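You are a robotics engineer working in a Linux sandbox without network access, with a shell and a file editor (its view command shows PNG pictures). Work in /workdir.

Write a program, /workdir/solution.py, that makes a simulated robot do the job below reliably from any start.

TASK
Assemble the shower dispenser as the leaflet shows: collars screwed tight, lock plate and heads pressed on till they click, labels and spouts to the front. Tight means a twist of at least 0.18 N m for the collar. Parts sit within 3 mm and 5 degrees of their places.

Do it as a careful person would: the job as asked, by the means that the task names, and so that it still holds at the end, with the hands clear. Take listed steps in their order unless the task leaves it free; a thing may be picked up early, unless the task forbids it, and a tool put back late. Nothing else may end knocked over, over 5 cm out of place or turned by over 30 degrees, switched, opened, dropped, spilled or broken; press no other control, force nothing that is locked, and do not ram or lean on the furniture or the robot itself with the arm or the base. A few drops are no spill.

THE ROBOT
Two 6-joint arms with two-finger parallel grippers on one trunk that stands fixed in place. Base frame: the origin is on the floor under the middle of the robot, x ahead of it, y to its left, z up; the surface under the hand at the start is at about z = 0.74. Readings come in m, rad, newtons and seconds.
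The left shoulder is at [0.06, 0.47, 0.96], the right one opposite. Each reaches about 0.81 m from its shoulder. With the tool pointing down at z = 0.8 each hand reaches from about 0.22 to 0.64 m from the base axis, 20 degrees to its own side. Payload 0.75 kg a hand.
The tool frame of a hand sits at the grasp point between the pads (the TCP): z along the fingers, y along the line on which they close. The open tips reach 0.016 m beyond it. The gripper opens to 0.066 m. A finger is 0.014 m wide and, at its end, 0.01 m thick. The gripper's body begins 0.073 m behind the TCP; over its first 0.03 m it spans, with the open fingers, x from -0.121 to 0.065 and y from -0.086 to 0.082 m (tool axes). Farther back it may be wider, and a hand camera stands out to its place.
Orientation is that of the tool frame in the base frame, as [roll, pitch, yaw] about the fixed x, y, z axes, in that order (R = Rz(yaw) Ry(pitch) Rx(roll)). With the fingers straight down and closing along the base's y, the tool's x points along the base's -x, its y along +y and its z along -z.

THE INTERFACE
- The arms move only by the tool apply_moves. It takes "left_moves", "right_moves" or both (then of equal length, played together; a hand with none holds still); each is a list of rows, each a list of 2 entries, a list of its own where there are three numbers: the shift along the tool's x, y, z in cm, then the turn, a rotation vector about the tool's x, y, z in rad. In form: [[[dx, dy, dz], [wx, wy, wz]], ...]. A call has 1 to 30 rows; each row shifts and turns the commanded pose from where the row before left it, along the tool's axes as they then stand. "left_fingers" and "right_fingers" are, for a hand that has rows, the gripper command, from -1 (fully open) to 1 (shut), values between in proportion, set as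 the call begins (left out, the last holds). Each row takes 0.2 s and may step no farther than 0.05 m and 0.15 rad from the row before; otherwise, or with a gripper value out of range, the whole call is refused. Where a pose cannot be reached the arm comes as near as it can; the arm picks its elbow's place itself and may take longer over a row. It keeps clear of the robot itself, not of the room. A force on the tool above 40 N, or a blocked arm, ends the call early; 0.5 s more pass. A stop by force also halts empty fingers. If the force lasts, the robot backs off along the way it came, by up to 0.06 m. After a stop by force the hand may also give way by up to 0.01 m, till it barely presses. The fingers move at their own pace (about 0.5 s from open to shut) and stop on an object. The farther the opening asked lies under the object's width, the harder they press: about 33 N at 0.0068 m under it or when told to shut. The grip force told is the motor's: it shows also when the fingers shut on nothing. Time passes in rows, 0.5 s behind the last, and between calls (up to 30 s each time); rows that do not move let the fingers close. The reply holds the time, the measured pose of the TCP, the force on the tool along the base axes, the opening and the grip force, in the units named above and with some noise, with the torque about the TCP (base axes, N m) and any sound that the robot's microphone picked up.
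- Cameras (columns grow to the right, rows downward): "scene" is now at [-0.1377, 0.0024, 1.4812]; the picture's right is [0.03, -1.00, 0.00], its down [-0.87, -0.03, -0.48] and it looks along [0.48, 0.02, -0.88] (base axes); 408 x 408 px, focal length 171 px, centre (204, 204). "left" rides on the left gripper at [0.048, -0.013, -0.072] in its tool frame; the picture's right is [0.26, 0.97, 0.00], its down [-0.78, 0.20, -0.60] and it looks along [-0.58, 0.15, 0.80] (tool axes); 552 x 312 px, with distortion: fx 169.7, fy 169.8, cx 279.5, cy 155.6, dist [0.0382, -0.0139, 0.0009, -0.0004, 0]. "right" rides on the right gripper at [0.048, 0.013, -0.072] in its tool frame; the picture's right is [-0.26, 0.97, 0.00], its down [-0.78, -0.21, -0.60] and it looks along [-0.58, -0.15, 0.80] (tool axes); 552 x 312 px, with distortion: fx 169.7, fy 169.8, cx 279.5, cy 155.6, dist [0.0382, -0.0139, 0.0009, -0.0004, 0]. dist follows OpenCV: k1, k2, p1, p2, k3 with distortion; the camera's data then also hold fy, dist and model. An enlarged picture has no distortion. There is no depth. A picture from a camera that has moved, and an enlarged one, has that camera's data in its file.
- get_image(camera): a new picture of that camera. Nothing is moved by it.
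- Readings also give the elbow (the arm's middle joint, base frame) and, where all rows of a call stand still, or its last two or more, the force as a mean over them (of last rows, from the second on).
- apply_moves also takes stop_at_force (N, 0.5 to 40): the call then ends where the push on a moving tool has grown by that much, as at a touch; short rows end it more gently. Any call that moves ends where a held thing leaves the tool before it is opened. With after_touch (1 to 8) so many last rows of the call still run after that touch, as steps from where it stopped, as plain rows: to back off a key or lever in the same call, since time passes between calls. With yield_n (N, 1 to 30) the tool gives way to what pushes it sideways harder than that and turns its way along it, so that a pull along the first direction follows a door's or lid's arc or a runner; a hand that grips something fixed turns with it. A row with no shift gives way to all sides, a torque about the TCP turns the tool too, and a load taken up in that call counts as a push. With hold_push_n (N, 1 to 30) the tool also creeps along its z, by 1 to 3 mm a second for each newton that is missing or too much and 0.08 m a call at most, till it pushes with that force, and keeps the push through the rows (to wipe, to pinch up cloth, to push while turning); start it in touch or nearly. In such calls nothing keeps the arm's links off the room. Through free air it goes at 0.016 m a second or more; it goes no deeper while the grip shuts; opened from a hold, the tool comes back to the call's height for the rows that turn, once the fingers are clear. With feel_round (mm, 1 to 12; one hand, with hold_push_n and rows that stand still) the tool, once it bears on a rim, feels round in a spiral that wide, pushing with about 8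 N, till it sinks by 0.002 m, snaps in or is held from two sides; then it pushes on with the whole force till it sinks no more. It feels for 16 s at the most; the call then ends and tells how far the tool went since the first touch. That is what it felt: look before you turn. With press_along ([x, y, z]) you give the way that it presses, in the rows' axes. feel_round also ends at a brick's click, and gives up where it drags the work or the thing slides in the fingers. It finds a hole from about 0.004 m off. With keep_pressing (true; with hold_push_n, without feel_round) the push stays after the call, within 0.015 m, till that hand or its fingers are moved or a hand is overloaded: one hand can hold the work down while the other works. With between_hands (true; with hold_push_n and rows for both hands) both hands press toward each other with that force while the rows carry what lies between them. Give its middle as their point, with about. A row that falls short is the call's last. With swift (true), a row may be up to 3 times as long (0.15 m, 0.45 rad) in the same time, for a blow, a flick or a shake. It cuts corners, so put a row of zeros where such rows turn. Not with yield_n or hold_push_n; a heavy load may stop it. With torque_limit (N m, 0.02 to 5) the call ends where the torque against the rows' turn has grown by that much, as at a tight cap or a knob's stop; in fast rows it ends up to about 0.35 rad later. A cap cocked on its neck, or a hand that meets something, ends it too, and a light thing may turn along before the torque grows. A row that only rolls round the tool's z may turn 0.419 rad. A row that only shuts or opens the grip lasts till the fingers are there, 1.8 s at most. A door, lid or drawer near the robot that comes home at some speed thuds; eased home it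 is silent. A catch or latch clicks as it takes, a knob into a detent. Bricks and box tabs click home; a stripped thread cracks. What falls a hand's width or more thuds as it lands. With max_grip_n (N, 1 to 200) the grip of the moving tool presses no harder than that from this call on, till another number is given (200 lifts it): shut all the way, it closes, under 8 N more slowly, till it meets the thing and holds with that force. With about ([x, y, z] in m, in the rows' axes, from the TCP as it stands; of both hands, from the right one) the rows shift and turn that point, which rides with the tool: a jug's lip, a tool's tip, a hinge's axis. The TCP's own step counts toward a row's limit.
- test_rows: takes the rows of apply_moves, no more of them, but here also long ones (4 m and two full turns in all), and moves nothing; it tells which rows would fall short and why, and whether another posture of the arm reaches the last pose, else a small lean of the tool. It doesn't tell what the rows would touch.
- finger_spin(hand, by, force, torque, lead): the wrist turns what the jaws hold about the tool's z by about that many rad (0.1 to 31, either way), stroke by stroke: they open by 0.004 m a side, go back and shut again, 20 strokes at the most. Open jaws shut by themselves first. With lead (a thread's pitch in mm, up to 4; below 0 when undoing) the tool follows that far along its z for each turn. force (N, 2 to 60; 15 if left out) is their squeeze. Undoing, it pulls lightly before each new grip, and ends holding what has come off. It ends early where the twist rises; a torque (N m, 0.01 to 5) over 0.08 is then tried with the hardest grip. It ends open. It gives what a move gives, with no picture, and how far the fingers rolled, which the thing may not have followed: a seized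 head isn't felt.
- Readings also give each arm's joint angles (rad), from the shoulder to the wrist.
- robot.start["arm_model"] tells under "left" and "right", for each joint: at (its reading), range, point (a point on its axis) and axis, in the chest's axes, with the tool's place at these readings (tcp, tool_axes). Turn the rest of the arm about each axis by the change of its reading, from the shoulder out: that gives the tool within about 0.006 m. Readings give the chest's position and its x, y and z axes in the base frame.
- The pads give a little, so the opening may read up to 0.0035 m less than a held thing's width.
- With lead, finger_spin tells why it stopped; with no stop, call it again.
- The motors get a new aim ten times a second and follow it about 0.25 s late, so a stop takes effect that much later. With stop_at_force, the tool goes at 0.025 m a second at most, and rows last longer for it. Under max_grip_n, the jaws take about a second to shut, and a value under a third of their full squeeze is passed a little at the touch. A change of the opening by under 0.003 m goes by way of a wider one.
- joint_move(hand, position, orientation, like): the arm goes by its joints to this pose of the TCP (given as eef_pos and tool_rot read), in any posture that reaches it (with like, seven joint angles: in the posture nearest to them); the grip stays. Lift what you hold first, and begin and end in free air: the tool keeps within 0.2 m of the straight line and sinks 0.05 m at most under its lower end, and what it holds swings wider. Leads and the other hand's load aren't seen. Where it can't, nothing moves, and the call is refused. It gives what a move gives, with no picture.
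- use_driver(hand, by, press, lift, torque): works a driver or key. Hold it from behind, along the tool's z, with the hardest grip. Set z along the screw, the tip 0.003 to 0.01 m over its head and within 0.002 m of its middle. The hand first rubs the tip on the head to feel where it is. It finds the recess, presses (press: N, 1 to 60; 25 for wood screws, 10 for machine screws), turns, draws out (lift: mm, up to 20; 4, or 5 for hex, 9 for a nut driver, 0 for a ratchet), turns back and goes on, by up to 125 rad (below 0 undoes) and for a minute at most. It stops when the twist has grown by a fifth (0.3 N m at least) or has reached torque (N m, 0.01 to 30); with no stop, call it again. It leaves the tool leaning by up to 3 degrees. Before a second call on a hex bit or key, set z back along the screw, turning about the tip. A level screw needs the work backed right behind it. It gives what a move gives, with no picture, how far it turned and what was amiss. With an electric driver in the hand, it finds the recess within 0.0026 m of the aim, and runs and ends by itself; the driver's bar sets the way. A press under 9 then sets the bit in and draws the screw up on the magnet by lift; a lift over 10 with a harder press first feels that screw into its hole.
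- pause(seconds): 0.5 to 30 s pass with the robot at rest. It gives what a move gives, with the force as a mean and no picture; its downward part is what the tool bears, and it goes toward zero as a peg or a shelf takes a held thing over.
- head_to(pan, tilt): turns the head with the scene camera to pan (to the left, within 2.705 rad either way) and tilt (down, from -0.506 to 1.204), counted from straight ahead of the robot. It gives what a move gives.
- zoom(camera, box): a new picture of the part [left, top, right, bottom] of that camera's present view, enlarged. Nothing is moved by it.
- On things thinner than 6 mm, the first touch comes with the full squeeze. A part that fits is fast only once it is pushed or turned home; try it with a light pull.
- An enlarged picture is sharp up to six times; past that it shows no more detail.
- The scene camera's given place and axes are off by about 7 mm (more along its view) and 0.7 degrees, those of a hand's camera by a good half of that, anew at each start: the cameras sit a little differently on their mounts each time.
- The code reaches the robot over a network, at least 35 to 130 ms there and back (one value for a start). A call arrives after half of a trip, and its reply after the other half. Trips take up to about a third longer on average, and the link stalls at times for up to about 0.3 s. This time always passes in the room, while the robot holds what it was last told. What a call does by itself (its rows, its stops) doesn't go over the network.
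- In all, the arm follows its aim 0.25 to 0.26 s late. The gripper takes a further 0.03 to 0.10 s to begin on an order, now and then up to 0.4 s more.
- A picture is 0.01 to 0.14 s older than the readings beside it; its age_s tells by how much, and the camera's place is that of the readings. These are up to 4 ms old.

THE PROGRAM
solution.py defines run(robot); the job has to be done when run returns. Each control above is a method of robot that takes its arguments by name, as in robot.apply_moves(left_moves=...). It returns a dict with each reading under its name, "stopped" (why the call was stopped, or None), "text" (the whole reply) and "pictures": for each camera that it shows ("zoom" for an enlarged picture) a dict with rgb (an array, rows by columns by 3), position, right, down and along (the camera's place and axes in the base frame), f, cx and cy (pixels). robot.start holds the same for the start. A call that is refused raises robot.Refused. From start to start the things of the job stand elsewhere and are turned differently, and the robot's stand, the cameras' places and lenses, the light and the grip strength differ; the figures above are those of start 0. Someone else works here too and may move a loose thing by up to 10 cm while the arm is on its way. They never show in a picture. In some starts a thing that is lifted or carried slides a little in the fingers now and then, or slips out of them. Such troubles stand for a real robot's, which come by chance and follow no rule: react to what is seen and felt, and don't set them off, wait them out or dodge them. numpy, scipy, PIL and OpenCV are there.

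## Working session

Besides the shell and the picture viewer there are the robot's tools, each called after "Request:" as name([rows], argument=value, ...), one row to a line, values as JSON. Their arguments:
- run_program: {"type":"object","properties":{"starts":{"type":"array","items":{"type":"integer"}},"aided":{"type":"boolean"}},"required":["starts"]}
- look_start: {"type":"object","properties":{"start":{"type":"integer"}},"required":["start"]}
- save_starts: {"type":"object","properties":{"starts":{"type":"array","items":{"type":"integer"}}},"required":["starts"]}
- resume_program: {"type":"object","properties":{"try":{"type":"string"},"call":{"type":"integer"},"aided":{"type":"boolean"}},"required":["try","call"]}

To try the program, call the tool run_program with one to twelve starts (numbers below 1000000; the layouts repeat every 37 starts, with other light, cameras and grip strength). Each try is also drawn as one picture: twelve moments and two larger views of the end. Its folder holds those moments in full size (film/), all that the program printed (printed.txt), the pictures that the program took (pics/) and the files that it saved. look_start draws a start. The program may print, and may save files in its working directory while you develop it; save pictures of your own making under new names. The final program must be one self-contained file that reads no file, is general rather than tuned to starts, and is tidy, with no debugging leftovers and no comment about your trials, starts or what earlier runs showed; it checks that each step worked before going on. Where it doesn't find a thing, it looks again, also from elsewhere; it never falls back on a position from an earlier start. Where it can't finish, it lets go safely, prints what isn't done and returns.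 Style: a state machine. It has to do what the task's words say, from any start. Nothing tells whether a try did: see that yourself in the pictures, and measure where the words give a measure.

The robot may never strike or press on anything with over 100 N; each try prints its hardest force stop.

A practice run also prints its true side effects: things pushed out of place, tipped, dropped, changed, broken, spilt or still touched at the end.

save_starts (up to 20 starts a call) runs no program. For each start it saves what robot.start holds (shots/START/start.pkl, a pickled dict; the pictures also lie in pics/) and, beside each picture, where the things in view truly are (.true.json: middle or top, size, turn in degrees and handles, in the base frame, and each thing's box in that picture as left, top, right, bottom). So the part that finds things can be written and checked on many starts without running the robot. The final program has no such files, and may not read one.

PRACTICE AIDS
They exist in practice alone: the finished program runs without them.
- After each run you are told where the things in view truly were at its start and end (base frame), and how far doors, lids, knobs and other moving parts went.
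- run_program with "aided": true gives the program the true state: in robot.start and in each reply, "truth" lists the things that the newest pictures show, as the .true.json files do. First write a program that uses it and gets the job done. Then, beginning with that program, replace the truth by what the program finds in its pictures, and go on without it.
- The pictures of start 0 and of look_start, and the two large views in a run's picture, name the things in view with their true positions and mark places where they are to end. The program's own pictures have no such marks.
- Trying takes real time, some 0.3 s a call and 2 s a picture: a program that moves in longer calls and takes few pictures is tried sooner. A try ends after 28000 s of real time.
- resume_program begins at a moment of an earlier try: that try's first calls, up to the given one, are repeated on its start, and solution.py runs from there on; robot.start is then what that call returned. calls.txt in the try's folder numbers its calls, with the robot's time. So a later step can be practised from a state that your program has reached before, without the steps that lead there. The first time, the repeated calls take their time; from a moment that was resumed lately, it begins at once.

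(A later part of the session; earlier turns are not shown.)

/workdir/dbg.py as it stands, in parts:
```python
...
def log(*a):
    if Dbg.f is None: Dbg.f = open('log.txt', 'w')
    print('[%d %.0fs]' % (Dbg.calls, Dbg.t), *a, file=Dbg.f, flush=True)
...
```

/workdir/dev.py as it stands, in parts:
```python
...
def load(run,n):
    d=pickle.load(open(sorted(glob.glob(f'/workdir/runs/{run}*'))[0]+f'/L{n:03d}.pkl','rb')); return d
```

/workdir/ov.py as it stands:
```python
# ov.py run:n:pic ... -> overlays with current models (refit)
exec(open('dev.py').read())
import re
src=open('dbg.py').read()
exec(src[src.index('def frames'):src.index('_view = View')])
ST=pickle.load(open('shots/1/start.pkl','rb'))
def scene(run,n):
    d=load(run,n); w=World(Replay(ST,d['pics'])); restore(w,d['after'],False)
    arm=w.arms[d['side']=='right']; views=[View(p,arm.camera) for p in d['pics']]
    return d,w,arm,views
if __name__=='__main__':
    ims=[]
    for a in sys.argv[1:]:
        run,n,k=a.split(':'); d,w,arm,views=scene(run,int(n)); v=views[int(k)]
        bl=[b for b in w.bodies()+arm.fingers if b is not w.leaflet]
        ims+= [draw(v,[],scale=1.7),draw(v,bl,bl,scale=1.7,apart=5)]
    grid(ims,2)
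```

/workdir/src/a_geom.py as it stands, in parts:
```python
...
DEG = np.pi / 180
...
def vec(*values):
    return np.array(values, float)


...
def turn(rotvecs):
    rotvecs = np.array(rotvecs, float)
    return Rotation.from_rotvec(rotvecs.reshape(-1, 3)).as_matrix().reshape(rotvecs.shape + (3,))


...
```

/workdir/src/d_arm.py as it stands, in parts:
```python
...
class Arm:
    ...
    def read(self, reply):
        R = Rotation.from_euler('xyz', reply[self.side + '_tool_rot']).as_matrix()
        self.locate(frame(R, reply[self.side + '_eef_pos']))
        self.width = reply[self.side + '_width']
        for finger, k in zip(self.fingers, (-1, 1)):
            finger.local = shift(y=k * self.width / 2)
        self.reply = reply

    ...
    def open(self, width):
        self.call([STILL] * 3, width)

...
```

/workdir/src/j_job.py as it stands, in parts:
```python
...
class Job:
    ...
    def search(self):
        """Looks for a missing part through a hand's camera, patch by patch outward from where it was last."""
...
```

```bash
cd /workdir; cat src/d_arm.py; cat dbg.py; cat exp.py mk.sh
```

```text
# ---------------------------------------------------------------- one arm: where it truly is, and how to move it

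STILL = [[0.0, 0.0, 0.0], [0.0, 0.0, 0.0]]
OPEN = 66 * MM
STIFFNESS = vec(260, 260, 260, 60, 80, 20)


class Trouble(Exception):
    """A step did not work out."""


class Drift:
    """How far the tool lies from where the motors read it: a Gaussian process over the arm's postures, made of
    offsets of the mount, the joints and the tool, of sag, and of a local rest."""

    SIZES = np.r_[[9 * MM] * 3, [0.7 * DEG] * 3, [0.5 * DEG] * 6, [3 * MM] * 3, [2.5 * DEG] * 3, [1.5 * DEG] * 3]
    LOCAL = spread(1.5, 1.5, 1.5, 0.5, 0.5, 0.5)

    def __init__(self):
        self.postures, self.errors, self.noise = np.zeros((0, 6)), np.zeros((0, 6)), []
        self.basis, self.weights, self.precision = np.zeros((0, len(self.SIZES))), np.zeros(0), np.zeros((0, 0))

    def terms(self, q):
        T, places, axes = forward(q)
        R, p = T[..., :3, :3], T[..., :3, 3]
        eye, zero = np.broadcast_to(np.eye(3), R.shape), np.zeros(R.shape)
        joints = np.concatenate([np.cross(axes, p[..., None, :] - places), axes], -1)
        Rt = np.swapaxes(R, -1, -2)
        rows = [np.concatenate([eye, zero], -1), np.concatenate([np.cross(eye, p[..., None, :]), eye], -1), joints,
                np.concatenate([Rt, zero], -1), np.concatenate([zero, Rt], -1),
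                joints[..., [1, 2, 4], :] * joints[..., [1, 2, 4], 2:3]]
        return np.swapaxes(np.concatenate(rows, -2), -1, -2) * self.SIZES

    def kinship(self, q):
        return np.exp(-length((q[..., None, :] - self.postures) * vec(1, 1, 1, 0.6, 0.6, 0.4)) / 0.7)

    def learn(self, q, error, noise):
        """The newest sighting is taken at its word, as the things around were placed by it too."""
        self.postures, self.errors = np.vstack([self.postures, q])[-60:], np.vstack([self.errors, error])[-60:]
        self.noise = [older + self.LOCAL * 0.004 for older in self.noise[-59:]] + [noise]
        self.basis = np.vstack(self.terms(self.postures))
        K = self.basis @ self.basis.T + np.kron(self.kinship(self.postures), self.LOCAL)
        K += block_diag(*self.noise[:-1], 0.02 * noise)
        self.precision = np.linalg.inv(K)
        self.weights = self.precision @ self.errors.ravel()

    def mean(self, q):
        return (self.terms(q) @ (self.basis.T @ self.weights)
                + self.kinship(q) @ self.weights.reshape(-1, 6) @ self.LOCAL)

    def doubt(self, q):
        terms = self.terms(q)
        link = terms @ self.basis.T + np.kron(self.kinship(q), self.LOCAL)
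        return terms @ terms.T + 1.02 * self.LOCAL - link @ self.precision @ link.T


class Arm:
    """Poses are those of the real tool in the board's frame; postures are what the motors read."""

    def __init__(self, robot, side):
        self.robot, self.side = robot, side
        self.sign = 1 if side == 'left' else -1
        chest = frame(np.array(robot.start['chest axes']).T, robot.start['chest position'])
        self.shoulder = shift(*carry(chest, robot.start['arm_model'][side]['point'][1]))
        self.mount = self.shoulder
        self.parking = backward(frame(turn(self.sign * 20 * DEG * Z) @ DOWN, (0.14, self.sign * 0.11, 0.16)))[0]
        self.drift = Drift()
        self.tool = Body()
        self.camera = Body(parent=self.tool)
        self.fingers = [Body(finger_shape(k), parent=self.tool, blur=2 * MM) for k in (-1, 1)]
        self.calibrated, self.attempts, self.mountings = False, 0, []
        self.shut, self.held_width, self.clicks = False, 0.0, 0
        self.read(robot.start)
        self.aim = self.q
        self.camera.local = inv(self.told) @ View(robot.start['pictures'][side], None).told

    def read(self, reply):
        R = Rotation.from_euler('xyz', reply[self.side + '_tool_rot']).as_matrix()
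        self.locate(frame(R, reply[self.side + '_eef_pos']))
        self.width = reply[self.side + '_width']
        for finger, k in zip(self.fingers, (-1, 1)):
            finger.local = shift(y=k * self.width / 2)
        self.reply = reply

    def read_camera(self, told):
        """The camera's place in a picture is a later reading of the tool's pose than that of the last move."""
        self.mountings.append(inv(self.told) @ told)
        first = self.mountings[0]
        self.locate(told @ inv(nudged(first, np.median(offset(first, np.array(self.mountings)), 0))))

    def locate(self, told):
        self.told = told
        self.q = backward(inv(self.shoulder) @ told)[0]
        self.tool.local = self.pose()

    @property
    def parked(self):
        return np.abs(self.q - self.parking).max() < 0.1

    @property
    def twist(self):
        """The torque against a clockwise turn about the fingers' axis."""
        return -self.told[:3, 2] @ self.reply[self.side + '_moment']

    def pose(self, q=None):
        q = self.q if q is None else q
        return self.mount @ nudged(forward(q)[0], self.drift.mean(q))

    def posture(self, T, rounds=3):
        T = inv(self.mount) @ T
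        q, room = backward(T)
        for _ in range(rounds):
            q, room = backward(nudged(T, -self.drift.mean(q)))
        return q, room

    @staticmethod
    def play(q):
        """Half the band in which friction holds each joint still; the shoulder's grows with its load."""
        reach = length(forward(q)[0][:2, 3])
        return vec(1.8, 26 * reach, 6.0, 2.0, 3.2, 2.0) * 1e-3

    def follow(self, path, width=None, touch=False, wait=0, **options):
        """Plays a list of postures. Each joint is aimed beyond its goal by its play, so that it gets there.
        Where the tool may touch something, all that is left of the way is counted as wound up in the joints."""
        aims, start, last, slack = [self.aim], self.q, self.q, self.aim - self.q
        for q in path:
            moves = np.abs(q - last) > 0.8e-3
            slack = np.where(moves, np.sign(q - last) * self.play(q), slack)
            if len(aims) == 1 and len(path) > 1:
                aims.append(last + slack)
            last = np.where(moves, q, last)
            aims.append(last + slack)
        rows = self.rows(aims) + [STILL] * wait
        for i in range(0, len(rows), 30):
            if self.call(rows[i:i + 30], width, **options)['stopped']:
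                return False
        self.aim = aims[-1]
        if not touch:
            play = self.play(self.q)
            self.aim = self.q + np.where(np.abs(self.q - start) > 2.5e-3, slack, np.clip(self.aim - self.q, -play, play))
        return True

    @staticmethod
    def rows(aims):
        aims = np.vstack(aims[:1] + [np.linspace(a, b, int(np.abs(b - a).max() / 0.5) + 2)[1:] for a, b in zip(aims, aims[1:])])
        rows, poses = [], forward(aims)[0]
        for A, B in zip(poses, poses[1:]):
            step = offset(np.eye(4), inv(A) @ B)
            n = int(max(length(step[:3]) / 0.049, length(step[3:]) / 0.148)) + 1
            rows += [[(100 / n * turn(-step[3:] * i / n) @ step[:3]).tolist(), (step[3:] / n).tolist()] for i in range(n)]
        return rows

    def call(self, rows, width=None, **options):
        options[self.side + '_moves'] = rows
        if width is not None:
            options[self.side + '_fingers'] = float(np.clip(1 - 2 * width / OPEN, -1, 1))
            self.shut, self.held_width = width == 0, 0.0
        self.read(self.robot.apply_moves(**options))
        heard = self.reply['text'].partition('heard:')[2].partition('\n')[0]
        self.clicks += 'snap' in heard or 'click' in heard
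        if self.reply['stopped']:
            self.aim = self.q
        if self.width < self.held_width - 3.5 * MM:
            self.held_width = self.width
            raise Trouble('the part has slipped in the %s hand' % self.side)
        return self.reply

    def grip(self, width, skew=0.0):
        """Shuts the fingers, and tells whether they hold something of that width, which may yet lie askew."""
        self.call([STILL] * 4, 0.0, max_grip_n=200)
        self.held_width = min(self.width, width - 1.5 * MM)
        return -5.5 * MM < self.width - width < (2.5 + 20 * skew) * MM

    def open(self, width):
        self.call([STILL] * 3, width)

    def line(self, goal, step=8 * MM):
        """The postures along a straight way from here to a pose."""
        here = self.pose()
        way = offset(here, goal)
        n = int(max(length(way[:3]) / step, length(way[3:]) / 0.1)) + 1
        return self.posture(nudged(here, way * np.arange(1, n + 1)[:, None] / n))

    def glide(self, goal, **options):
        path, play = self.line(goal)
        if play.min() < -0.05 or np.abs(np.diff(np.vstack([self.q, path]), axis=0)).max() > 0.7:
            return False
        return self.follow(path, **options)

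    def press(self, most):
        """Presses straight down, harder and harder, till something clicks; then eases off. Tells whether it did."""
        clicks, start = self.clicks, self.q
        tool, places, axes = forward(start)
        give = -np.cross(axes, tool[:3, 3] - places)[:, 2] / STIFFNESS
        for force in np.arange(6, most, 4):
            if self.clicks > clicks or length(vec(*self.reply[self.side + '_ft_force'])) > 32:
                break
            if not self.follow([start + force * give], touch=True, wait=1):
                break
        self.call(self.rows([self.aim, self.q]))
        self.aim = self.q
        return self.clicks > clicks

    def feel(self):
        """Feels round for a hole under a held part that bears on its rim."""
        self.call([STILL] * 2, hold_push_n=12, feel_round=4, press_along=(-self.pose()[2, :3]).tolist())
        self.aim = self.q

    def miss(self, goal, point=(0, 0, 0)):
        """What is left to go: the shift of a point that rides with the tool, and the turn."""
        here = self.pose()
        return carry(goal, point) - carry(here, point), offset(here, goal)[3:]

    def settle(self, goal, point=(0, 0, 0), across=1.0 * MM, height=1.5 * MM, angle=0.8 * DEG, tries=8):
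        for _ in range(tries):
            away, askew = self.miss(goal, point)
            if length(away[:2]) < across and abs(away[2]) < height and length(askew) < angle:
                return True
            q, room = self.posture(goal)
            if room < -0.08 or not self.follow([q]):
                return False
        return False
# ================================================================ DEV HARNESS
import pickle, time, os, traceback
np.set_printoptions(precision=1, suppress=True, linewidth=200)
U = np.repeat([1e3, 1 / DEG], 3)
class Dbg: last = None; n = 0; calls = 0; truth = {}; B = None; f = None; looks = []; t = 0; cpu = time.process_time(); PICS = True
def log(*a):
    if Dbg.f is None: Dbg.f = open('log.txt', 'w')
    print('[%d %.0fs]' % (Dbg.calls, Dbg.t), *a, file=Dbg.f, flush=True)
def draw(view, bodies, blockers=None, scale=2, gamma=0.7, apart=3, im=None, color=(255, 0, 0)):
    if im is None: im = cv2.resize((255 * (view.rgb / 255.) ** gamma).astype(np.uint8), None, fx=scale, fy=scale, interpolation=cv2.INTER_CUBIC)
    if not bodies: return im
    t = Trace(view, bodies, bodies if blockers is None else blockers, apart)
    if t.count:
        t.project()
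        for u, v in (t.uv + 0.5) * scale - 0.5: cv2.circle(im, (int(round(u * 16)), int(round(v * 16))), 12, color, -1, cv2.LINE_AA, 4)
    return im
NAME = {'green': 'shampoo bottle', 'blue': 'conditioner bottle', 'orange': 'body wash bottle'}
TRUE = {'pump': 'pump', 'collar': 'collar', 'head': 'pump head', 'plate': 'lock plate'}
def versus(th):
    if Dbg.B is None: return ''
    c = [t for t in Dbg.truth if t['name'] == (NAME[th.colour] if th.kind is BOTTLE else TRUE[th.kind.name])]
    if not c: return ''
    tr = min(c, key=lambda t: length(th.centre + Dbg.B - t['centre']))
    return 'TRUE c%s yaw %s tilt %s err %s' % ((tr['centre'] - Dbg.B) * 1e3, wrap(tr['yaw'] + 90, 360), tr['tilt'], (th.centre + Dbg.B - tr['centre']) * 1e3)
def show(th): return '%s cr %.2f c%s yaw %.1f lean %.1f %s' % (th.name, th.credit, th.centre * 1e3, heading(th.pose) / DEG, lean(th.pose) / DEG, versus(th))
class Spy:
    def __init__(self, robot):
        self.robot, self.start, self.Refused = robot, robot.start, robot.Refused; self.note(robot.start)
    def note(self, r):
        Dbg.t = r.get('time', Dbg.t)
        if r.get('truth'):
            Dbg.truth = r['truth']
            for t in r['truth']:
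                if t['name'] == 'dispenser bracket':
                    B = vec(*t['centre'][:2], .75)
                    if Dbg.B is None: Dbg.B = B
                    elif Dbg.last != (t['centre'], t['yaw']): log('BRACKET', (B - Dbg.B) * 1e3, t['yaw'] + 90)
                    Dbg.last = t['centre'], t['yaw']
    def __getattr__(self, name):
        def call(**k):
            r = getattr(self.robot, name)(**k); Dbg.calls += 1; self.note(r)
            if name not in ('get_image', 'zoom'):
                h = k.get('hand') or ('left' if 'left_moves' in k else 'right')
                extra = [l for l in r['text'].split('\n') if not l.startswith(('left_', 'right_', 'time', 'chest', 'head pan', 'Done', 'truth', 'left joints', 'right joints'))]
                log('   ', name, h[0], len(k.get(h + '_moves', ())), {a: b for a, b in k.items() if 'moves' not in a and a != 'hand'} or '', 'F', np.array(r[h + '_ft_force']), 'M %.2f' % -(Rotation.from_euler('xyz', r[h + '_tool_rot']).as_matrix()[:, 2] @ r[h + '_moment']), 'w %.1f g %.0f' % (r[h + '_width'] * 1e3, r[h + '_grip_force']), r['stopped'] or '', ' | '.join(extra)[:600])
            return r
        return call
def frames(w): return [w.arms[0].tool, w.arms[1].tool, w.bracket] + w.things
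def seats(w): return w.seats
def snapshot(w): return dict(things=[(t.name, t.found, t.sure, None if t.seat is None else seats(w).index(t.seat), t.local.copy(), None if t.parent is None else frames(w).index(t.parent), t.credit, t.doubt, t.faces.copy()) for t in w.things], done=[s.done for s in seats(w)], shelf=w.shelf.local, bracket=(w.bracket.local, w.bracket.doubt), leaflet=w.leaflet.local, scene=w.scene_camera.local, mats=dict(w.mats),
    arms=[dict(q=a.q, told=a.told, mount=a.mount, cam=a.camera.local, width=a.width, tool=a.tool.local, drift=dict(a.drift.__dict__), slack=a.aim - a.q, calibrated=a.calibrated) for a in w.arms])
def restore(w, s, live=True):
    for t, (_, t.found, t.sure, seat, t.local, p, t.credit, t.doubt, t.faces) in zip(w.things, s['things']):
        t.parent = None if p is None else frames(w)[p]
        if 'done' in s and seat is not None: t.seat = seats(w)[seat]; t.seat.part = t; t.seat.done = s['done'][seat]
    w.shelf.local, w.leaflet.local, w.scene_camera.local, w.mats = s['shelf'], s['leaflet'], s['scene'], s['mats']
    if 'bracket' in s: w.bracket.local, w.bracket.doubt = s['bracket']
    for a, d in zip(w.arms, s['arms']):
        a.mount, a.camera.local, a.calibrated = d['mount'], d['cam'], d['calibrated']; a.drift.__dict__.update(d['drift'])
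        a.locate(a.told if live else d['told']); a.aim = a.q + d['slack']
        if not live:
            a.width = d['width']; a.tool.local = d['tool']
            for f, k in zip(a.fingers, (-1, 1)): f.local = shift(y=k * a.width / 2)
_view = View.__init__
def view_init(self, picture, camera): _view(self, picture, camera); self.picture = picture
View.__init__ = view_init
_look = World.look
def look(self, arm, focus=(), points=None, **k):
    before = snapshot(self); guess = arm.pose(); taken = []; failed = True
    _pic = self.picture
    def picture(*a, **k): taken.append(_pic(*a, **k)); return taken[-1]
    self.picture = picture
    try:
        views = _look(self, arm, focus, points, **k); failed = False
        return views
    finally:
        del self.picture
        Dbg.n += 1; bl = self.bodies() + arm.fingers
        log('LOOK', Dbg.n, arm.side, 'FAILED' if failed else '', 'tool', arm.pose()[:3, 3] * 1e3, 'moved', offset(guess, arm.pose()) * U, 'board %.2f %d' % support(taken[:1], [self.board, self.bracket], bl), 'br', (offset(np.eye(4), self.bracket.local) * U)[[0, 1, 5]])
        for t in focus: log('      ', show(t), 'inhand %s' % (np.r_[t.local[:3, 3] * 1e3, t.local[:3, 2] / DEG],) if t.held else '')
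        pickle.dump(dict(before=before, after=snapshot(self), side=arm.side, focus=[self.things.index(t) for t in focus], points=points, pics=[v.picture for v in taken], truth=Dbg.truth, B=Dbg.B, call=Dbg.calls, k=k), open('L%03d.pkl' % Dbg.n, 'wb'))
World.look = look
_relocate = relocate
def relocate(mover, *a):
    p = mover.local; r = _relocate(mover, *a)
    if r: log('  RELOCATED', getattr(mover, 'name', 'bracket'), offset(p, mover.local) * U)
    return r
_survey = World.survey
def survey(self, *a, **k):
    r = _survey(self, *a, **k); log('SURVEY')
    for t in self.things:
        if not t.seat and (not t.sure or t.kind is BOTTLE): log('      ', t.found, t.sure, show(t), t.faces if t.kind is BOTTLE else '')
    return r
World.survey = survey
_settle = Arm.settle
def settle(self, goal, point=(0, 0, 0), *a, **k):
    m0 = np.r_[self.miss(goal, point)] * U; r = _settle(self, goal, point, *a, **k); log('  settle', r, m0, '->', np.r_[self.miss(goal, point)] * U); return r
Arm.settle = settle
_glide = Arm.glide
def glide(self, goal, *a, **k):
    m0 = np.r_[self.miss(goal)] * U; r = _glide(self, goal, *a, **k); log('  glide', r, m0, '->', np.r_[self.miss(goal)] * U); return r
Arm.glide = glide
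_travel = travel
def travel(world, arm, q, *a, **k):
    _travel(world, arm, q, *a, **k); log('  arrived', arm.side, offset(arm.pose(), arm.pose(q)) * U)
def checkpoint(w, name, **more): pickle.dump(dict(snapshot(w), B=Dbg.B, **more), open('C%03d_%s.pkl' % (Dbg.calls, name), 'wb')); log('CHECKPOINT', name)
def showmove(m):
    T = m.taking(); P = m.seat.pose @ m.turn @ m.grasp
    log('MOVE cost %.2f' % m.cost, m.arm.side, m.thing.name, getattr(m.seat, 'name', 'STAGE'), 'from', T[:3, 3] * 1e3, 'z', T[:3, 2], 'x', T[:3, 0], 'to', P[:3, 3] * 1e3, 'z', P[:3, 2], 'x', P[:3, 0], 'w', m.width * 1e3)
def resume(robot, run, name):
    import glob
    f = sorted(glob.glob('/workdir/runs/%s*/C*%s.pkl' % (run, name)))[-1]; s = pickle.load(open(f, 'rb')); Dbg.calls = int(os.path.basename(f)[1:4]); Dbg.B = s.get('B', Dbg.B)
    if 'arm_model' not in robot.start or 'left' not in robot.start.get('pictures', {}):
        st = pickle.load(open('/workdir/shots/0/start.pkl', 'rb')); robot.start = dict(st, **{k: v for k, v in robot.start.items() if k != 'pictures'})
    w = World(robot); restore(w, s); return w, s
def _state(name):
    f = getattr(Job, name)
    def g(self):
        if name != 'choose': log('STATE', name, self.thing.name if self.thing and name not in ('take', 'fasten') else '')
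        if name == 'take': showmove(self.move)
        try: return f(self)
        except Exception as e:
            log('TROUBLE', repr(e), '' if isinstance(e, Trouble) else traceback.format_exc()); raise
        finally:
            if name in ('check', 'fasten') and (name == 'check' or self.seat.part):
                for s in self.world.seats:
                    if s.part is (self.thing if name == 'check' else self.seat.part) and s.part: log('MISFIT', s.name, s.done, np.array(s.misfit(s.part)) * [1e3, 1e3, 57.3])
    setattr(Job, name, g)
for _n in 'prepare survey choose search inspect check take carry put_in set_down fasten straighten level review recover finish give_up'.split(): _state(_n)
_press = Arm.press
def press(self, *a, **k):
    _follow = self.follow; rec = [(self.q, self.aim, self.reply[self.side + '_ft_force'], self.reply[self.side + '_moment'])]; p0 = self.pose()
    def follow(*a, **k):
        r = _follow(*a, **k); rec.append((self.q, self.aim, self.reply[self.side + '_ft_force'], self.reply[self.side + '_moment']))
        log('  press', offset(p0, self.pose()) * U, 'F', np.array(rec[-1][2]), 'clicks', self.clicks); return r
    self.follow = follow
    try: return _press(self, *a, **k)
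    finally: del self.follow; pickle.dump(rec, open('P%04d.pkl' % Dbg.calls, 'wb'))
Arm.press = press
def dev_run(robot, edit=None, limit=8):
    global PATIENCE
    PATIENCE = 110 + 14 * limit; t0 = time.time()
    try:
        job = Job(Spy(robot))
        if edit: edit(job)
        job.run()
    except Exception:
        log(traceback.format_exc()); print(traceback.format_exc()[-700:])
    log('END real %.0f cpu %.0f' % (time.time() - t0, time.process_time() - Dbg.cpu))
def run(robot): dev_run(robot, None, 14)
#!/bin/bash
# mk.sh exp.py -> solution.py with the dev harness
cd /workdir; (for f in src/[a-y]_*.py; do cat $f; echo; echo; done; cat dbg.py; [ -n "$1" ] && cat $1) > solution.py; python -c "import ast;ast.parse(open('solution.py').read())"
```

```bash
cd /workdir; cat t43.py; cat t35.py; cat src/b_view.py | sed -n 95,258p
```

```text
exec(open('ov.py').read().split("if __name__")[0])
run=sys.argv[1]; k=int(sys.argv[2])
for n in range(int(sys.argv[3]),int(sys.argv[4])+1):
    d,w,arm,views=scene(run,n); s=''
    for t in [w.steps[0][k].part,w.steps[1][k].part,w.steps[2][k].part]:
        if t:
            c=[vec(*x['centre'])-d['B'] for x in d['truth'] if x['name']==(NAME[t.colour] if t.kind is BOTTLE else TRUE[t.kind.name])]
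            c=[x for x in c if length(x-t.centre)<.015]
            s+=' | %s loc %s err %s'%(t.kind.name[0],(offset(t.seat.middle(),t.local)*U)[[0,1,3,4]].round(1),((t.centre-c[0])[:2]*1e3).round(1) if c else '')
    print(n,d['side'][0],[w.things[i].name[:4] for i in d['focus']],s)
# chain replay over whole runs: seated things keep their own state; error of the seat under a held thing relative to that thing
exec(open('ov.py').read().split("if __name__")[0])
import glob
RUNS=['032_start139','032_start162','032_start135','031_start130']; FIRST=4
for a in sys.argv[1:]: exec(a)
def true(d,t):
    c=[x for x in d['truth'] if x['name']==(NAME[t.colour] if t.kind is BOTTLE else TRUE[t.kind.name])]
    c=[vec(*x['centre'])-d['B'] for x in c]; c=[x for x in c if length(x-t.centre)<.015]
    return (t.centre-c[0])*1e3 if c else None
E={}
for run in RUNS:
    state={}; line=''
    for f in sorted(glob.glob('runs/%s/L*.pkl'%run)):
        d=pickle.load(open(f,'rb')); w=World(Replay(ST,d['pics'])); restore(w,d['before'],False); arm=w.arms[d['side']=='right']; arm.read_camera=lambda told:None
        if not all(s.done for s in w.steps[0]): continue
        focus=[w.things[i] for i in d['focus']]
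        for i,t in enumerate(w.things):
            if t.seat and t.seat.done and i in state: t.local,t.doubt=state[i]
        try: w.look(arm,focus,d['points'])
        except Trouble: continue
        state={i:(t.local,t.doubt) for i,t in enumerate(w.things) if t.seat and t.seat.done}
        if len(focus)==2 and focus[0].held and length((focus[0].pose[:2,3]-focus[1].pose[:2,3]))<.008 and lean(focus[0].pose)<.06:
            a,b=true(d,focus[0]),true(d,focus[1])
            if a is not None and b is not None:
                top=focus[1].pose[:3,2]*(focus[1].kind.bounds[1,2]-focus[1].kind.middle[2])*1e3
                E.setdefault(focus[0].kind.name,[]).append(np.r_[(a-b-top)[:2],(b+top)[:2]])
for k,e in E.items():
    e=np.array(e); print(k,len(e),'rms rel',np.sqrt((e[:,:2]**2).mean(0)),'max',length(e[:,:2]).max().round(1),'seat',np.sqrt((e[:,2:]**2).mean(0)),'max',length(e[:,2:]).max().round(1))
        line = uv[:, None] + steps[:, None] * normal[:, None]
        along = 1.5 * np.c_[normal[:, 1], -normal[:, 0]][:, None]
        profile = sum(sample(self.smooth, line + k * along) for k in (-1, 0, 1)) / 3
        rise = (profile[:, 2:] - profile[:, :-2]) / 2
        slope = length(rise)
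        left, mid, right = slope[:, :-2], slope[:, 1:-1], slope[:, 2:]
        place = steps[2:-2] + np.clip((left - right) / (2 * np.minimum(left - 2 * mid + right, -1e-9)), -0.5, 0.5)
        contrast = length(rise[:, 1:-1] / (profile[:, 2:-2] + 25))
        clear = contrast ** 2 / (contrast ** 2 + 0.04 ** 2)
        clear *= np.where(lighter[:, None] * rise[:, 1:-1].sum(2) < 0, 0.6, 1)
        merit = ((mid >= left) & (mid > right)) * clear * contrast ** 0.3 * np.exp(-(place / reach[:, None]) ** 2)
        best = np.arange(len(uv)), merit.argmax(1)
        return place[best], clear[best] * (merit[best] > 0)


class Trace:
    """The edge samples of some bodies that one view shows, a few pixels apart and clear of a held part's contour."""

    def __init__(self, view, bodies, blockers, apart=4):
        self.view, self.bodies = view, bodies
        eye = view.camera.pose[:3, 3]
        self.index = [slice(None)] * len(bodies)
        P, T, facing, lighter, owner, edge = self.points()
        number = np.concatenate([np.arange(len(body.shape.table)) for body in bodies])
        keep = np.flatnonzero(facing & (np.abs(dot(unit(P - eye), T)) < 0.985) & view.sees(P, []))
        cell = (view.project(P[keep]) // apart) @ vec(1, 1000)
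        keep = keep[np.unique(edge[keep] * 1e6 + cell, return_index=True)[1]]
        keep = np.sort(keep[view.sees(P[keep], blockers)])
        for load in (body for body in blockers if body.held):
            own = np.array([body is load for body in bodies])[owner[keep]]
            keep = keep[own | view.sees(P[keep], [Body(load.shape, load.pose, blur=HALO)])]
        self.index = [number[keep[owner[keep] == k]] for k in range(len(bodies))]
        self.owner, self.edge = owner[keep], np.unique(edge[keep], return_inverse=True)[1]
        self.lighter, self.count = lighter[keep], len(keep)

    def points(self):
        parts = []
        for k, (body, index) in enumerate(zip(self.bodies, self.index)):
            pose = body.pose
            P, T, *sides = body.shape.outline(carry(inv(pose), self.view.camera.pose[:3, 3]), index)
            edge = body.shape.table[index, -1] + 1000 * k
            parts.append((carry(pose, P), T @ pose[:3, :3].T, *sides, np.full(len(P), k), edge))
        return [np.concatenate(column) for column in zip(*parts)]

    def project(self):
        """Sets the samples' places, their normals in the picture, and how they move along those."""
        self.P, T = self.points()[:2]
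        self.uv = self.view.project(self.P)
        slopes = np.stack([self.view.project(self.P + 1e-5 * axis) - self.uv for axis in (X, Y, Z)], -1) / 1e-5
        along = unit(np.einsum('nij,nj->ni', slopes, T))
        self.normal = np.c_[-along[:, 1], along[:, 0]]
        self.pull = np.einsum('ni,nij->nj', self.normal, slopes)

    def sense(self, mover):
        """For each sample: 1 if it moves with a body, -1 if the camera does, 0 if both or neither do."""
        return vec(*[body.rides(mover) for body in self.bodies])[self.owner] - self.view.camera.rides(mover)

    def jacobian(self, mover):
        R = mover.base[:3, :3]
        arms = self.P - mover.pose[:3, 3]
        return self.sense(mover)[:, None] * np.c_[self.pull @ R, np.cross(arms, self.pull) @ R]


def trace_all(views, bodies, blockers, apart=4):
    traces = [Trace(view, bodies, blockers, apart) for view in views]
    return [trace for trace in traces if trace.count]


def fit(views, bodies, blockers, priors, reaches=(2.0, 1.4, 1.0, 0.7, 0.5, 0.4, 0.4)):
    """Moves the bodies named in priors (body: (pose, covariance)) till the edges of all bodies lie on those of
    the pictures, which are sought within each of the reaches (mm) in turn. Gives the covariance of each."""
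    weight = block_diag(*[np.linalg.inv(covariance) for _, covariance in priors.values()])
    for k, reach in enumerate(reaches):
        if k % 4 == 0:
            traces = trace_all(views, bodies, blockers)
        A = weight.copy()
        b = weight @ np.concatenate([offset(body.local, pose) for body, (pose, _) in priors.items()])
        for trace in traces:
            trace.project()
            scale = length(trace.pull) * MM
            window = np.clip(reach * (scale + 1.5), 1.3, 9)
            off, clear = trace.view.find_edges(trace.uv, trace.normal, trace.lighter, window)
            w = clear / (1 + (2 * off / window) ** 2) ** 2
            w /= 0.4 ** 2 + np.bincount(trace.edge, w)[trace.edge] * (0.2 ** 2 + (0.15 * scale) ** 2)
            J = np.hstack([trace.jacobian(body) for body in priors])
            A += J.T @ (J * w[:, None])
            b += J.T @ (w * off)
        for body, step in zip(priors, np.linalg.solve(A, b).reshape(-1, 6)):
            body.local = nudged(body.local, step)
    covariance = np.linalg.inv(A)
    return {body: covariance[6 * k:6 * k + 6, 6 * k:6 * k + 6] for k, body in enumerate(priors)}


def support(views, bodies, blockers, evenly=False):
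    """The share of the bodies' visible edges that the pictures bear out, and the number of samples seen. Taken evenly,
    it is low unless edges of all directions are borne out, so that a mere stripe does not pass for a part."""
    marks, ways = [np.zeros(0)], [np.zeros((0, 2))]
    for trace in trace_all(views, bodies, blockers):
        trace.project()
        near = 0.8 + 0.25 * length(trace.pull) * MM
        off, clear = trace.view.find_edges(trace.uv, trace.normal, trace.lighter, 2 * near)
        ways.append(doubled(trace.normal[:, ::-1] * (1, -1)))
        along = dot(unit(sample(trace.view.edges(0.7), trace.uv + off[:, None] * trace.normal)), ways[-1])
        marks.append(np.sqrt(clear) * np.exp(-(off / near) ** 4) * (along > 0.6))
    marks, angles = np.concatenate(marks), np.arange(8) * np.pi / 4
    share = marks.sum() / (len(marks) + 5)
    if evenly:
        weights = np.maximum(np.vstack(ways) @ [np.cos(angles), np.sin(angles)] + 0.3, 0)
        share = min(share, 1.25 * np.min((marks @ weights + 3 * share) / (weights.sum(0) + 3)))
    return share, len(marks)


def scan(view, group, poses, blur):
    """How well the edges of a group of bodies agree at the best of many poses of the first (of nearly one turn),
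    and that pose."""
    usual = poses[len(poses) // 2]
    bodies = [Body(body.shape, usual @ inv(group[0].pose) @ body.pose) for body in group]
    P, T = Trace(view, bodies, bodies, 6).points()[:2]
    ways = doubled(view.project(P + MM * T) - view.project(P))
    uv = view.pixels(carry((inv(view.camera.pose) @ poses @ inv(usual)).astype(np.float32), P.astype(np.float32)))
    merit = np.einsum('nmi,mi,nm->n', sample(view.edges(blur), uv), ways, view.holds(uv)) / (len(P) + 10)
    return merit.max(), poses[merit.argmax()]


def climb(merit, trials, vary, keep, children):
    """Keeps the best trials and lets each give way to the best of its children."""
    parents = trials[np.argsort(-merit(trials))[:keep]]
    brood = vary(np.repeat(parents, children, 0))
    brood[::children] = parents
    best = merit(brood).reshape(len(parents), children).argmax(1)
    return brood[np.arange(len(parents)) * children + best]


def seek(views, bodies, blockers, mover, covariance):
    """Tries many poses of one body within a covariance, and leaves it at the one whose edges agree best."""
    traces = trace_all(views, bodies, blockers, 7)
    for trace in traces:
        trace.project()
    J = np.vstack([np.zeros((1, 6))] + [trace.jacobian(mover) for trace in traces])
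    moved = np.count_nonzero(J.any(1))
    if moved < 8:
        return
    H, weight = J.T @ J / moved, np.linalg.inv(covariance)
    start, base, back = mover.local, mover.base, inv(mover.pose)

    def merit(steps):
        move = base @ nudged(start, steps) @ back
        total = -0.006 * np.sum(steps @ weight * steps, 1)
        for trace in traces:
            view, pick = trace.view, np.flatnonzero(trace.sense(mover))[::moved // 250 + 1]
            to_camera = inv(view.camera.pose) @ (inv(move) if view.camera.rides(mover) else move)
            uv = view.pixels(carry(to_camera.astype(np.float32), trace.P[pick].astype(np.float32)))
            ways = doubled(trace.normal[pick, ::-1] * (1, -1))
            total += np.einsum('nmi,mi->n', sample(view.edges(blur), uv), ways) * (moved // 250 + 1) / moved
        return total

    wide = np.sqrt(np.trace(H @ covariance))
    steps = np.vstack([np.zeros(6), scatter(1.5 * covariance, int(np.clip(20 * wide ** 2, 60, 3000)))])
    for pixels, keep in ((6, 40), (4, 24), (3, 16), (2, 10), (1.4, 6), (1, 4), (0.7, 2)):
        if pixels < 1.2 * max(wide, 1):
            blur = float(np.clip(round(0.7 * pixels), 1, 4))
            near = np.linalg.inv(4 * weight + H * 6 / pixels ** 2)
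            steps = climb(merit, steps, lambda s: s + scatter(near, len(s)), keep, 30)
    mover.local = nudged(start, steps[merit(steps).argmax()])
```

```bash
cd /workdir; ls runs/034_start113/L*.pkl | wc -l; python t43.py 034_start113 2 84 122 2>&1 | cut -c1-230
```

```text
134
84 r ['coll']  | b loc [-0.3 -0.2 -0.  -0.2] err [-0.6 -0.2] | p loc [-0.3  0.   0.   0. ] err [-1.  -0.1] | c loc [-0.1  0.  -0.1 -0.1] err [-0.8 -0.1]
85 r ['coll']  | b loc [-0.3 -0.2 -0.  -0.1] err [-1.   0.7] | p loc [-0.3  0.   0.   0. ] err [-1.3  0.7] | c loc [-0.1  0.  -0.1 -0. ] err [-1.1  0.8]
86 r ['coll']  | b loc [-0.3 -0.2 -0.  -0.1] err [-0.9  0.9] | p loc [-0.3  0.   0.   0. ] err  | c loc [-0.1  0.  -0.1 -0. ] err [-1.1  1. ]
87 r ['coll']  | b loc [-0.3 -0.2 -0.  -0.1] err [-0.9  0.9] | p loc [-0.3  0.   0.   0. ] err  | c loc [-0.1  0.  -0.1 -0. ] err [-1.1  1.1]
88 r ['coll']  | b loc [-0.2 -0.2 -0.  -0.1] err [-0.8  0.9] | p loc [-0.3  0.   0.   0. ] err  | c loc [-0.1  0.  -0.1 -0. ] err [-1.  1.]
89 l ['coll']  | b loc [-0.2 -0.2 -0.  -0.1] err [-0.8 -0. ] | p loc [-0.3  0.   0.   0. ] err  | c loc [-0.1  0.  -0.1 -0. ] err [-1.   0.1]
90 l ['coll']  | b loc [-0.2 -0.2 -0.  -0.1] err [-1.1 -0.3] | p loc [-0.2  0.   0.   0. ] err  | c loc [-0.1  0.  -0.1 -0. ] err [-1.2 -0.2]
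91 l ['coll', 'gree']  | b loc [-0.  -0.4 -0.  -0.1] err [-0.9 -0.6] | p loc [ 0.   0.2 -0.  -0. ] err [-0.9 -0.4] | c loc [ 0.2 -0.1 -0.1 -0.1] err [-0.7 -0.5]
92 l ['coll', 'gree']  | b loc [ 0.  -0.5 -0.  -0.1] err [-0.9 -0.7] | p loc [ 0.1  0.1 -0.1 -0. ] err [-0.8 -0.6] | c loc [ 0.3 -0.1 -0.2 -0.1] err [-0.7 -0.7]
93 l ['coll', 'gree']  | b loc [ 0.1 -0.7 -0.2 -0.1] err [-0.8 -0.6] | p loc [ 0.1  0.1 -0.2 -0.1] err [-0.7 -0.5] | c loc [ 0.3 -0.1 -0.2 -0.1] err [-0.6 -0.5]
94 l ['coll', 'gree']  | b loc [ 0.1 -0.7 -0.2 -0.2] err [-0.9 -0.5] | p loc [ 0.1  0.1 -0.2 -0.1] err [-0.8 -0.3] | c loc [ 0.3 -0.2 -0.3 -0.2] err [-0.7 -0.4]
95 l ['coll']  | b loc [ 0.2 -0.8 -0.2 -0.2] err [-0.7 -0.9] | p loc [ 0.1 -0.  -0.2 -0.1] err [-0.6  0. ] | c loc [ 0.4 -0.2 -0.3 -0.2] err [-0.4 -0.9]
96 l ['coll', 'gree']  | b loc [ 0.2 -0.8 -0.2 -0.2] err [-0.6 -0.7] | p loc [ 0.1 -0.  -0.2 -0.1] err  | c loc [ 0.4 -0.2 -0.3 -0.2] err [-0.3 -0.7]
97 l ['coll', 'gree']  | b loc [ 0.2 -0.7 -0.2 -0.1] err [-0.5 -0.7] | p loc [ 0.1 -0.  -0.2 -0.1] err  | c loc [ 0.4 -0.2 -0.3 -0.2] err [-0.3 -0.7]
98 l ['coll', 'gree']  | b loc [ 0.2 -0.7 -0.1 -0.1] err [-0.5  0.3] | p loc [ 0.1 -0.  -0.2 -0.1] err  | c loc [ 0.3 -0.2 -0.3 -0.2] err [-0.3  0.3]
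99 l ['coll', 'gree']  | b loc [ 0.2 -0.7 -0.1 -0.1] err [-0.4  0.2] | p loc [ 0.1 -0.  -0.1 -0.1] err  | c loc [ 0.3 -0.2 -0.2 -0.2] err [-0.3  0.2]
100 l ['coll', 'gree']  | b loc [-0.1 -0.7 -0.1 -0.1] err [-0.3  0.2] | p loc [ 0.3 -0.1 -0.1 -0. ] err [-0.1  0.1] | c loc [ 0.1 -0.3 -0.3 -0.1] err [-0.3  0.1]
101 l ['plat']  | b loc [-0.1 -0.2 -0.1 -0.1] err [0.1 0.8] | p loc [ 0.3 -0.1 -0.1 -0. ] err  | c loc [ 0.1 -0.3 -0.3 -0.1] err [0.1 0.6]
102 l ['plat']  | b loc [-0.1 -0.3 -0.  -0.1] err [0.2 0.6] | p loc [ 0.2 -0.1 -0.1 -0. ] err  | c loc [ 0.1 -0.3 -0.3 -0.1] err [0.2 0.4]
103 l ['plat']  | b loc [-0.1 -0.2 -0.  -0.1] err [0.2 0.6] | p loc [ 0.2 -0.1 -0.1 -0. ] err [0.4 0.5] | c loc [ 0.1 -0.3 -0.2 -0.1] err [0.2 0.4]
104 l ['plat']  | b loc [-0.1 -0.2 -0.  -0.1] err [0.  0.6] | p loc [ 0.2 -0.1 -0.1 -0. ] err [0.2 0.5] | c loc [ 0.1 -0.3 -0.2 -0.1] err [0.  0.5]
105 l ['plat']  | b loc [ 0.3 -0.  -0.2  0.1] err [0.3 1.3] | p loc [ 0.7  0.4 -0.2  0. ] err [1.1 1.7] | c loc [ 0.1 -0.3 -0.2 -0.1] err [0.5 1.3]
106 l ['plat']  | b loc [ 0.7  0.4 -0.4  0.1] err [0.6 2.2] | p loc [ 0.4  1.1 -0.2  0. ] err [1.  3.4] | c loc [ 0.1 -0.2 -0.2 -0.1] err [0.8 2.4]
107 l ['plat']  | b loc [ 0.7  0.5 -0.4  0.2] err [0.7 2.8] | p loc [ 0.4  1.2 -0.2  0. ] err [1.2 4.1] | c loc [ 0.1 -0.2 -0.2 -0.1] err [0.9 3. ]
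108 l ['plat']  | b loc [ 0.6  0.4 -0.4  0.2] err [0.5 2.6] | p loc [ 0.3  1.1 -0.3  0. ] err [0.9 3.7] | c loc [ 0.1 -0.2 -0.2 -0.1] err [0.7 2.8]
109 l ['plat']  | b loc [ 0.6  0.6 -0.5  0.2] err [0.5 2.4] | p loc [ 0.7  1.5 -0.3  0.1] err [1.3 4. ] | c loc [-0.5 -0.5 -0.2 -0.1] err [0.2 2.6]
110 l ['plat']  | b loc [-0.   0.  -0.5  0.1] err [-0.4  1.4] | p loc [ 0.9  2.  -0.3  0.1] err [0.6 3.4] | c loc [-0.5 -1.5 -0.2 -0.1] err [-0.8  0.4]
111 l ['plat']  | b loc [-0.1 -0.1 -0.8  0.4] err [-0.6  1.2] | p loc [ 1.3  2.5 -0.6  0.1] err [0.9 3.7] | c loc [-0.4 -1.6 -0.1 -0.1] err [-0.7  0.3]
112 l ['plat']  | b loc [-0.  -0.1 -0.8  0.5] err [-0.2  1.1] | p loc [ 1.7  2.5 -0.7  0.1] err [1.7 3.6] | c loc [-0.5 -1.6 -0.1 -0.1] err [-0.3  0.3]
113 l ['plat']  | b loc [ 0.  -0.1 -0.7  0.5] err [-0.2  1. ] | p loc [ 2.1  2.3 -0.7  0.1] err [2.2 3.2] | c loc [-0.6 -1.4 -0.1 -0.1] err [-0.4  0.4]
114 r ['head']  | b loc [ 0.  -0.1 -0.7  0.5] err [-0.2  1. ] | p loc [ 2.   2.2 -0.7  0.1] err [2.1 3.1] | c loc [-0.5 -1.4 -0.1 -0.1] err [-0.4  0.4]
115 r ['head']  | b loc [ 0.  -0.1 -0.7  0.5] err [-0.2  1. ] | p loc [ 1.9  2.1 -0.6  0.1] err [1.9 2.9] | c loc [-0.5 -1.3 -0.1 -0.1] err [-0.4  0.4]
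116 r ['head', 'pump']  | b loc [ 0.   0.1 -0.7  0.5] err [-0.1  1.3] | p loc [ 1.7  2.3 -0.6  0.1] err [1.8 3.6] | c loc [-0.4 -1.4 -0.1 -0.1] err [-0.1  0.6]
117 r ['head', 'pump']  | b loc [-0.1  0.2 -0.6  0.4] err [0.1 1.4] | p loc [ 1.9  2.4 -0.6  0.1] err [2.2 3.7] | c loc [-0.7 -1.5 -0.  -0.1] err [-0.2  0.6]
118 r ['head', 'pump']  | b loc [-0.6 -0.1 -0.6  0.4] err [-0.5  0.1] | p loc [ 1.8  2.3 -0.5  0.1] err [1.5 3.4] | c loc [-0.6 -1.4 -0.  -0.1] err [-0.8 -0.6]
119 r ['head', 'pump']  | b loc [-0.5  0.3 -0.7  0.5] err [-0.3  0.5] | p loc [ 2.   2.6 -0.5  0.1] err [1.9 4.2] | c loc [-0.6 -1.2  0.  -0.1] err [-0.5 -0. ]
120 r ['head', 'pump']  | b loc [-0.4  0.4 -0.7  0.5] err [-0.3  0.5] | p loc [ 2.1  2.6 -0.5  0.1] err [2.1 4.1] | c loc [-0.7 -1.2  0.  -0.1] err [-0.5 -0. ]
121 r ['head', 'pump']  | b loc [-0.7  0.6 -0.7  0.3] err [-0.5  1. ] | p loc [ 2.   2.4 -0.5  0.1] err [1.6 4.5] | c loc [-1.1 -0.8  0.  -0.1] err [-1.3  1. ]
122 r ['head', 'pump']  | b loc [-0.8  0.2 -0.5  0.5] err [-0.6  1.1] | p loc [ 1.9  2.3 -0.4  0.1] err [1.5 4.4] | c loc [-0.5 -1.3  0.1 -0.1] err [-0.6  0.3]
```

```bash
cd /workdir; cat > t44.py <<'E'
exec(open('ov.py').read().split("if __name__")[0])
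import glob
for run in sorted(glob.glob('runs/03[1-4]_*')):
    fs=sorted(glob.glob(run+'/L*.pkl'))
    got={}
    for f in fs[-45:]:
        d=pickle.load(open(f,'rb'))
        if not all(d['before']['done'][:10]): continue
        T=d['truth']; br=[t for t in T if t['name']=='dispenser bracket']
        if not br: continue
        c0=vec(*br[0]['centre']); R=turn(Z*(br[0]['yaw']+90)*DEG)
        for t in T:
            p=(vec(*t['centre'])-c0)@R*1e3
            k=int(round(p[1]/64))
            if abs(p[0])<6 and abs(k)<2 and t['name'] in ('pump','collar') or t['name'].endswith('bottle'):
                got.setdefault((k,t['name'][-6:]),[]).append((p[0],p[1]-64*k))
    print(run[5:],' '.join('%s%s'%(n[-1] if n!='bottle' else '|b',np.median(v,0).round(1)) for (k,n),v in sorted(got.items())))
print(br[0])
E
python t44.py
```

```text
031_start111 |b[0. 0.] r[0. 0.] p[1. 0.] |b[0. 0.] r[0. 0.] p[0. 0.] |b[0. 0.] r[0. 0.] p[-1.  0.]
031_start117 |b[0. 0.] r[0. 0.] p[0. 0.] |b[0. 0.] r[0. 0.] p[ 0. -1.] |b[ 1. -1.] r[ 1. -1.] p[1. 0.]
031_start125 |b[-0.9 -0. ] r[-1. -0.] p[-1.7 -1. ] |b[0. 0.] r[0. 0.] p[0. 0.] |b[-0.1  0. ] r[-0.1  0. ] p[0.9 0. ]
031_start130 |b[0. 0.] r[0. 0.] p[0. 1.] |b[0. 0.] r[0. 0.] p[0. 0.] |b[0. 0.] r[0. 0.] p[1. 0.]
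032_start114 |b[1. 0.] r[1. 0.] p[0. 0.] |b[0. 0.] r[0. 0.] p[0. 0.] |b[ 1. -1.] r[ 1. -1.] p[1. 0.]
032_start135 |b[ 0. -0.] r[ 0. -0.] p[ 0. -0.] |b[ 0. -1.] r[ 0. -1.] p[1. 0.] |b[0. 0.] r[0. 0.] p[1. 1.]
032_start139 |b[0. 1.] r[0. 1.] p[0. 0.] |b[0. 0.] r[0. 0.] p[0. 0.] |b[0. 0.] r[0. 0.] p[0. 0.]
032_start162 |b[0. 0.] r[0. 0.] p[0. 1.] |b[0. 0.] r[0. 0.] p[ 0. -1.] |b[0. 1.] r[0. 1.] p[1. 0.]
033_start172 |b[-1. -1.] r[-1. -1.] p[ 0. -1.] |b[ 0. -1.] r[ 0. -1.] p[ 0. -1.] |b[ 1. -1.] r[ 1. -1.] p[ 1. -1.]
033_start76 |b[0. 0.] r[0. 0.] p[-1.  0.] |b[-1.  0.] r[-1.  0.] p[-2. -1.] |b[ 0. -1.] r[ 0. -1.]
033_start82 |b[1. 0.] r[1. 0.] p[2. 0.] |b[0. 0.] r[0. 0.] p[0. 0.] |b[1. 0.] r[1. 0.] p[1. 1.]
033_start99 |b[0. 1.] r[0. 1.] p[0. 1.] |b[0. 1.] r[0. 1.] p[-1.  1.] |b[0. 0.] r[0. 0.] p[1. 1.]
034_start113 |b[0. 0.] r[0. 0.] p[0. 0.] |b[0. 0.] r[0. 0.] p[1. 0.] |b[1. 0.] r[1. 0.] p[0. 0.]
034_start209 |b[ 0. -0.] r[ 0. -0.] p[ 0. -1.] |b[ 0. -1.] r[ 0. -1.] p[0. 0.] |b[ 0. -1.] r[ 0. -1.] p[ 1. -1.]
034_start83 |b[-1.  0.] r[-1.  0.] p[-1. -1.] |b[0. 0.] r[0. 0.] p[-1.  0.] |b[0. 0.] r[0. 0.] p[0. 0.]
034_start92 |b[0. 0.] r[0. 0.] p[0. 1.] |b[0. 0.] r[0. 0.] p[0. 0.] |b[1. 0.] r[1. 0.] p[0. 0.]
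{'name': 'dispenser bracket', 'centre': [0.246, 0.04, 0.806], 'size': [0.24, 0.07, 0.112], 'yaw': -90.0, 'tilt': 0, 'foot_top_z': [0.75, 0.862]}
```

```bash
cd /workdir; cat > t45.py <<'E'
import re,glob,numpy as np
S={}
for f in sorted(glob.glob('runs/03[1-4]_*/log.txt')):
    n=0;low=[]
    for l in open(f):
        m=re.search(r'LOOK (\d+)',l)
        if m: n=int(m[1])
        m=re.search(r'(\w+) cr ([\d.]+) .*inhand',l)
        if m:
            S.setdefault(m[1],[]).append(float(m[2]))
            if float(m[2])<.4: low.append('%s%d:%.2f'%(m[1][0],n,float(m[2])))
    print(f[5:-8],' '.join(low))
for k,v in S.items(): print(k,len(v),np.percentile(v,[2,5,10,50,90]).round(2))
E
python t45.py; grep -n "def ranges" -A22 src/a_geom.py; grep -n "class Body" -A40 src/a_geom.py; grep -n "def pump_shape" -A40 src/e_models.py
```

```text
031_start111 
031_start117 p63:0.35
031_start125 p40:0.38 p49:0.38
031_start130 p49:0.38
032_start114 b42:0.20 b43:0.12 p70:0.37
032_start135 
032_start139 p41:0.37 p56:0.39
032_start162 
033_start172 p30:0.36
033_start76 p53:0.38
033_start82 p46:0.35 h144:0.18 h145:0.10
033_start99 h131:0.30
034_start113 p45:0.34 p51:0.38 p57:0.35 h118:0.20 h119:0.19 h120:0.10 h121:0.08 h122:0.16 h123:0.11 h124:0.10 h125:0.17 h126:0.21 h127:0.23 h128:0.14 h129:0.18 h130:0.15 h131:0.14 h132:0.20 h133:0.13 h134:0.20
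034_start209 
034_start83 
034_start92 
bottle 257 [0.52 0.59 0.63 0.81 0.91]
pump 196 [0.36 0.38 0.41 0.52 0.63]
collar 186 [0.47 0.49 0.51 0.58 0.76]
plate 107 [0.5  0.54 0.64 0.83 0.88]
head 267 [0.13 0.19 0.55 0.75 0.82]
201:    def ranges(self, eye, rays, grow):
202-        """How far each ray from an eye goes till it meets one of the solids, grown by so much."""
203-        far = np.full(len(rays), 9.0)
204-        to = np.array([solid.middle for solid in self.solids]) - eye
205-        radii = np.array([solid.radius for solid in self.solids]) + 2 * abs(grow)
206-        close = (to @ rays.T) ** 2 > (dot(to, to) - radii ** 2)[:, None]
207-        for k in np.flatnonzero(close.any(1)):
208-            enter, leave = self.solids[k].span(eye, rays[close[k]], grow)
209-            far[close[k]] = np.minimum(far[close[k]], np.where(np.maximum(enter, 0) < leave, enter, 9.0))
210-        return far
211-
212-    def outside(self, P):
213-        """How far each point lies outside the solids (below zero: inside)."""
214-        flat = P.reshape(-1, 3).T
215-        depths = [(solid.planes[:, :3] @ flat + solid.planes[:, 3:]).max(0) for solid in self.solids]
216-        return np.min(depths, 0).reshape(P.shape[:-1])
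217-
218-    def corners(self):
219-        return np.vstack([solid.corners for solid in self.solids])
220-
221-
222-class Body:
223-    """A shape with a pose, in the world or riding on another body."""
222:class Body:
223-    """A shape with a pose, in the world or riding on another body."""
224-
225-    held = False
226-
227-    def __init__(self, shape=None, local=np.eye(4), parent=None, blur=-0.3 * MM):
228-        self.shape, self.local, self.parent = shape, local, parent
229-        self.blur = blur
230-
231-    @property
232-    def pose(self):
233-        return self.base @ self.local
234-
235-    @property
236-    def base(self):
237-        return np.eye(4) if self.parent is None else self.parent.pose
238-
239-    def rides(self, other):
240-        return self is other or (self.parent is not None and self.parent.rides(other))
241-
242-    def attach(self, parent):
243-        pose, self.parent = self.pose, parent
244-        self.local = inv(self.base) @ pose
72:def pump_shape():
73-    s = Shape(1.0)
74-    s.drum(0, 0, 11.5, 0, 1.9, edges='tb')
75-    s.drum(0, 0, 5.95, 1.9, 19, edges='tv')
76-    s.drum(0, 0, 3.8, 19, 30.1, edges='tv')
77-    s.drum(0, 0, 3.8, 30.1, 32, edges='t', top=2.7)
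78-    s.drum(0, 0, 7.5, -26.5, 0, edges='bv')
79-    s.drum(0, 0, 2.5, -88, -26.5, edges='bv')
80-    return s
81-
82-
83-def collar_shape():
84-    s = Shape(1.0)
85-    s.drum(0, 0, 15.95, 0, 16)
86-    s.ring(0, 0, 13, 15.95)
87-    s.ring(0, 0, 16, 6.7, out=-1)
88-    return s
89-
90-
91-def plate_shape():
92-    s = Shape(1.5)
93-    s.box((-23, -119, 0), (23, 119, 5))
94-    for y, r in [(y, 17.15) for y in POCKETS.values()] + [(-POST_Y, 3.3), (POST_Y, 3.3)]:
95-        s.ring(0, y, 5, r, out=-1)
96-    return s
97-
98-
99-def head_shape():
100-    s = Shape(1.0, dark=True)
101-    s.drum(0, 0, 12.28, 10, 21, radius=1.7, edges='tv')
102-    s.ring(0, 0, 10, 12.28, -1)
103-    s.drum(0, 0, 7.74, 0, 10, edges='bv')
104-    s.ring(0, 0, 0, 3.9, -1, -1)
105-    s.box((-39.6, -4.06, 13), (-10, 4.06, 19.45), radius=0.3)
106-    return s
107-
108-
109-def finger_shape(side):
110-    """In the tool's axes, from the plane of the finger's pad."""
111-    s = Shape(1.0)
112-    inner, back, flank = -side * Y, unit(vec(0, 50 * side, 16.1)), unit(vec(50, 0, 12.1))
```

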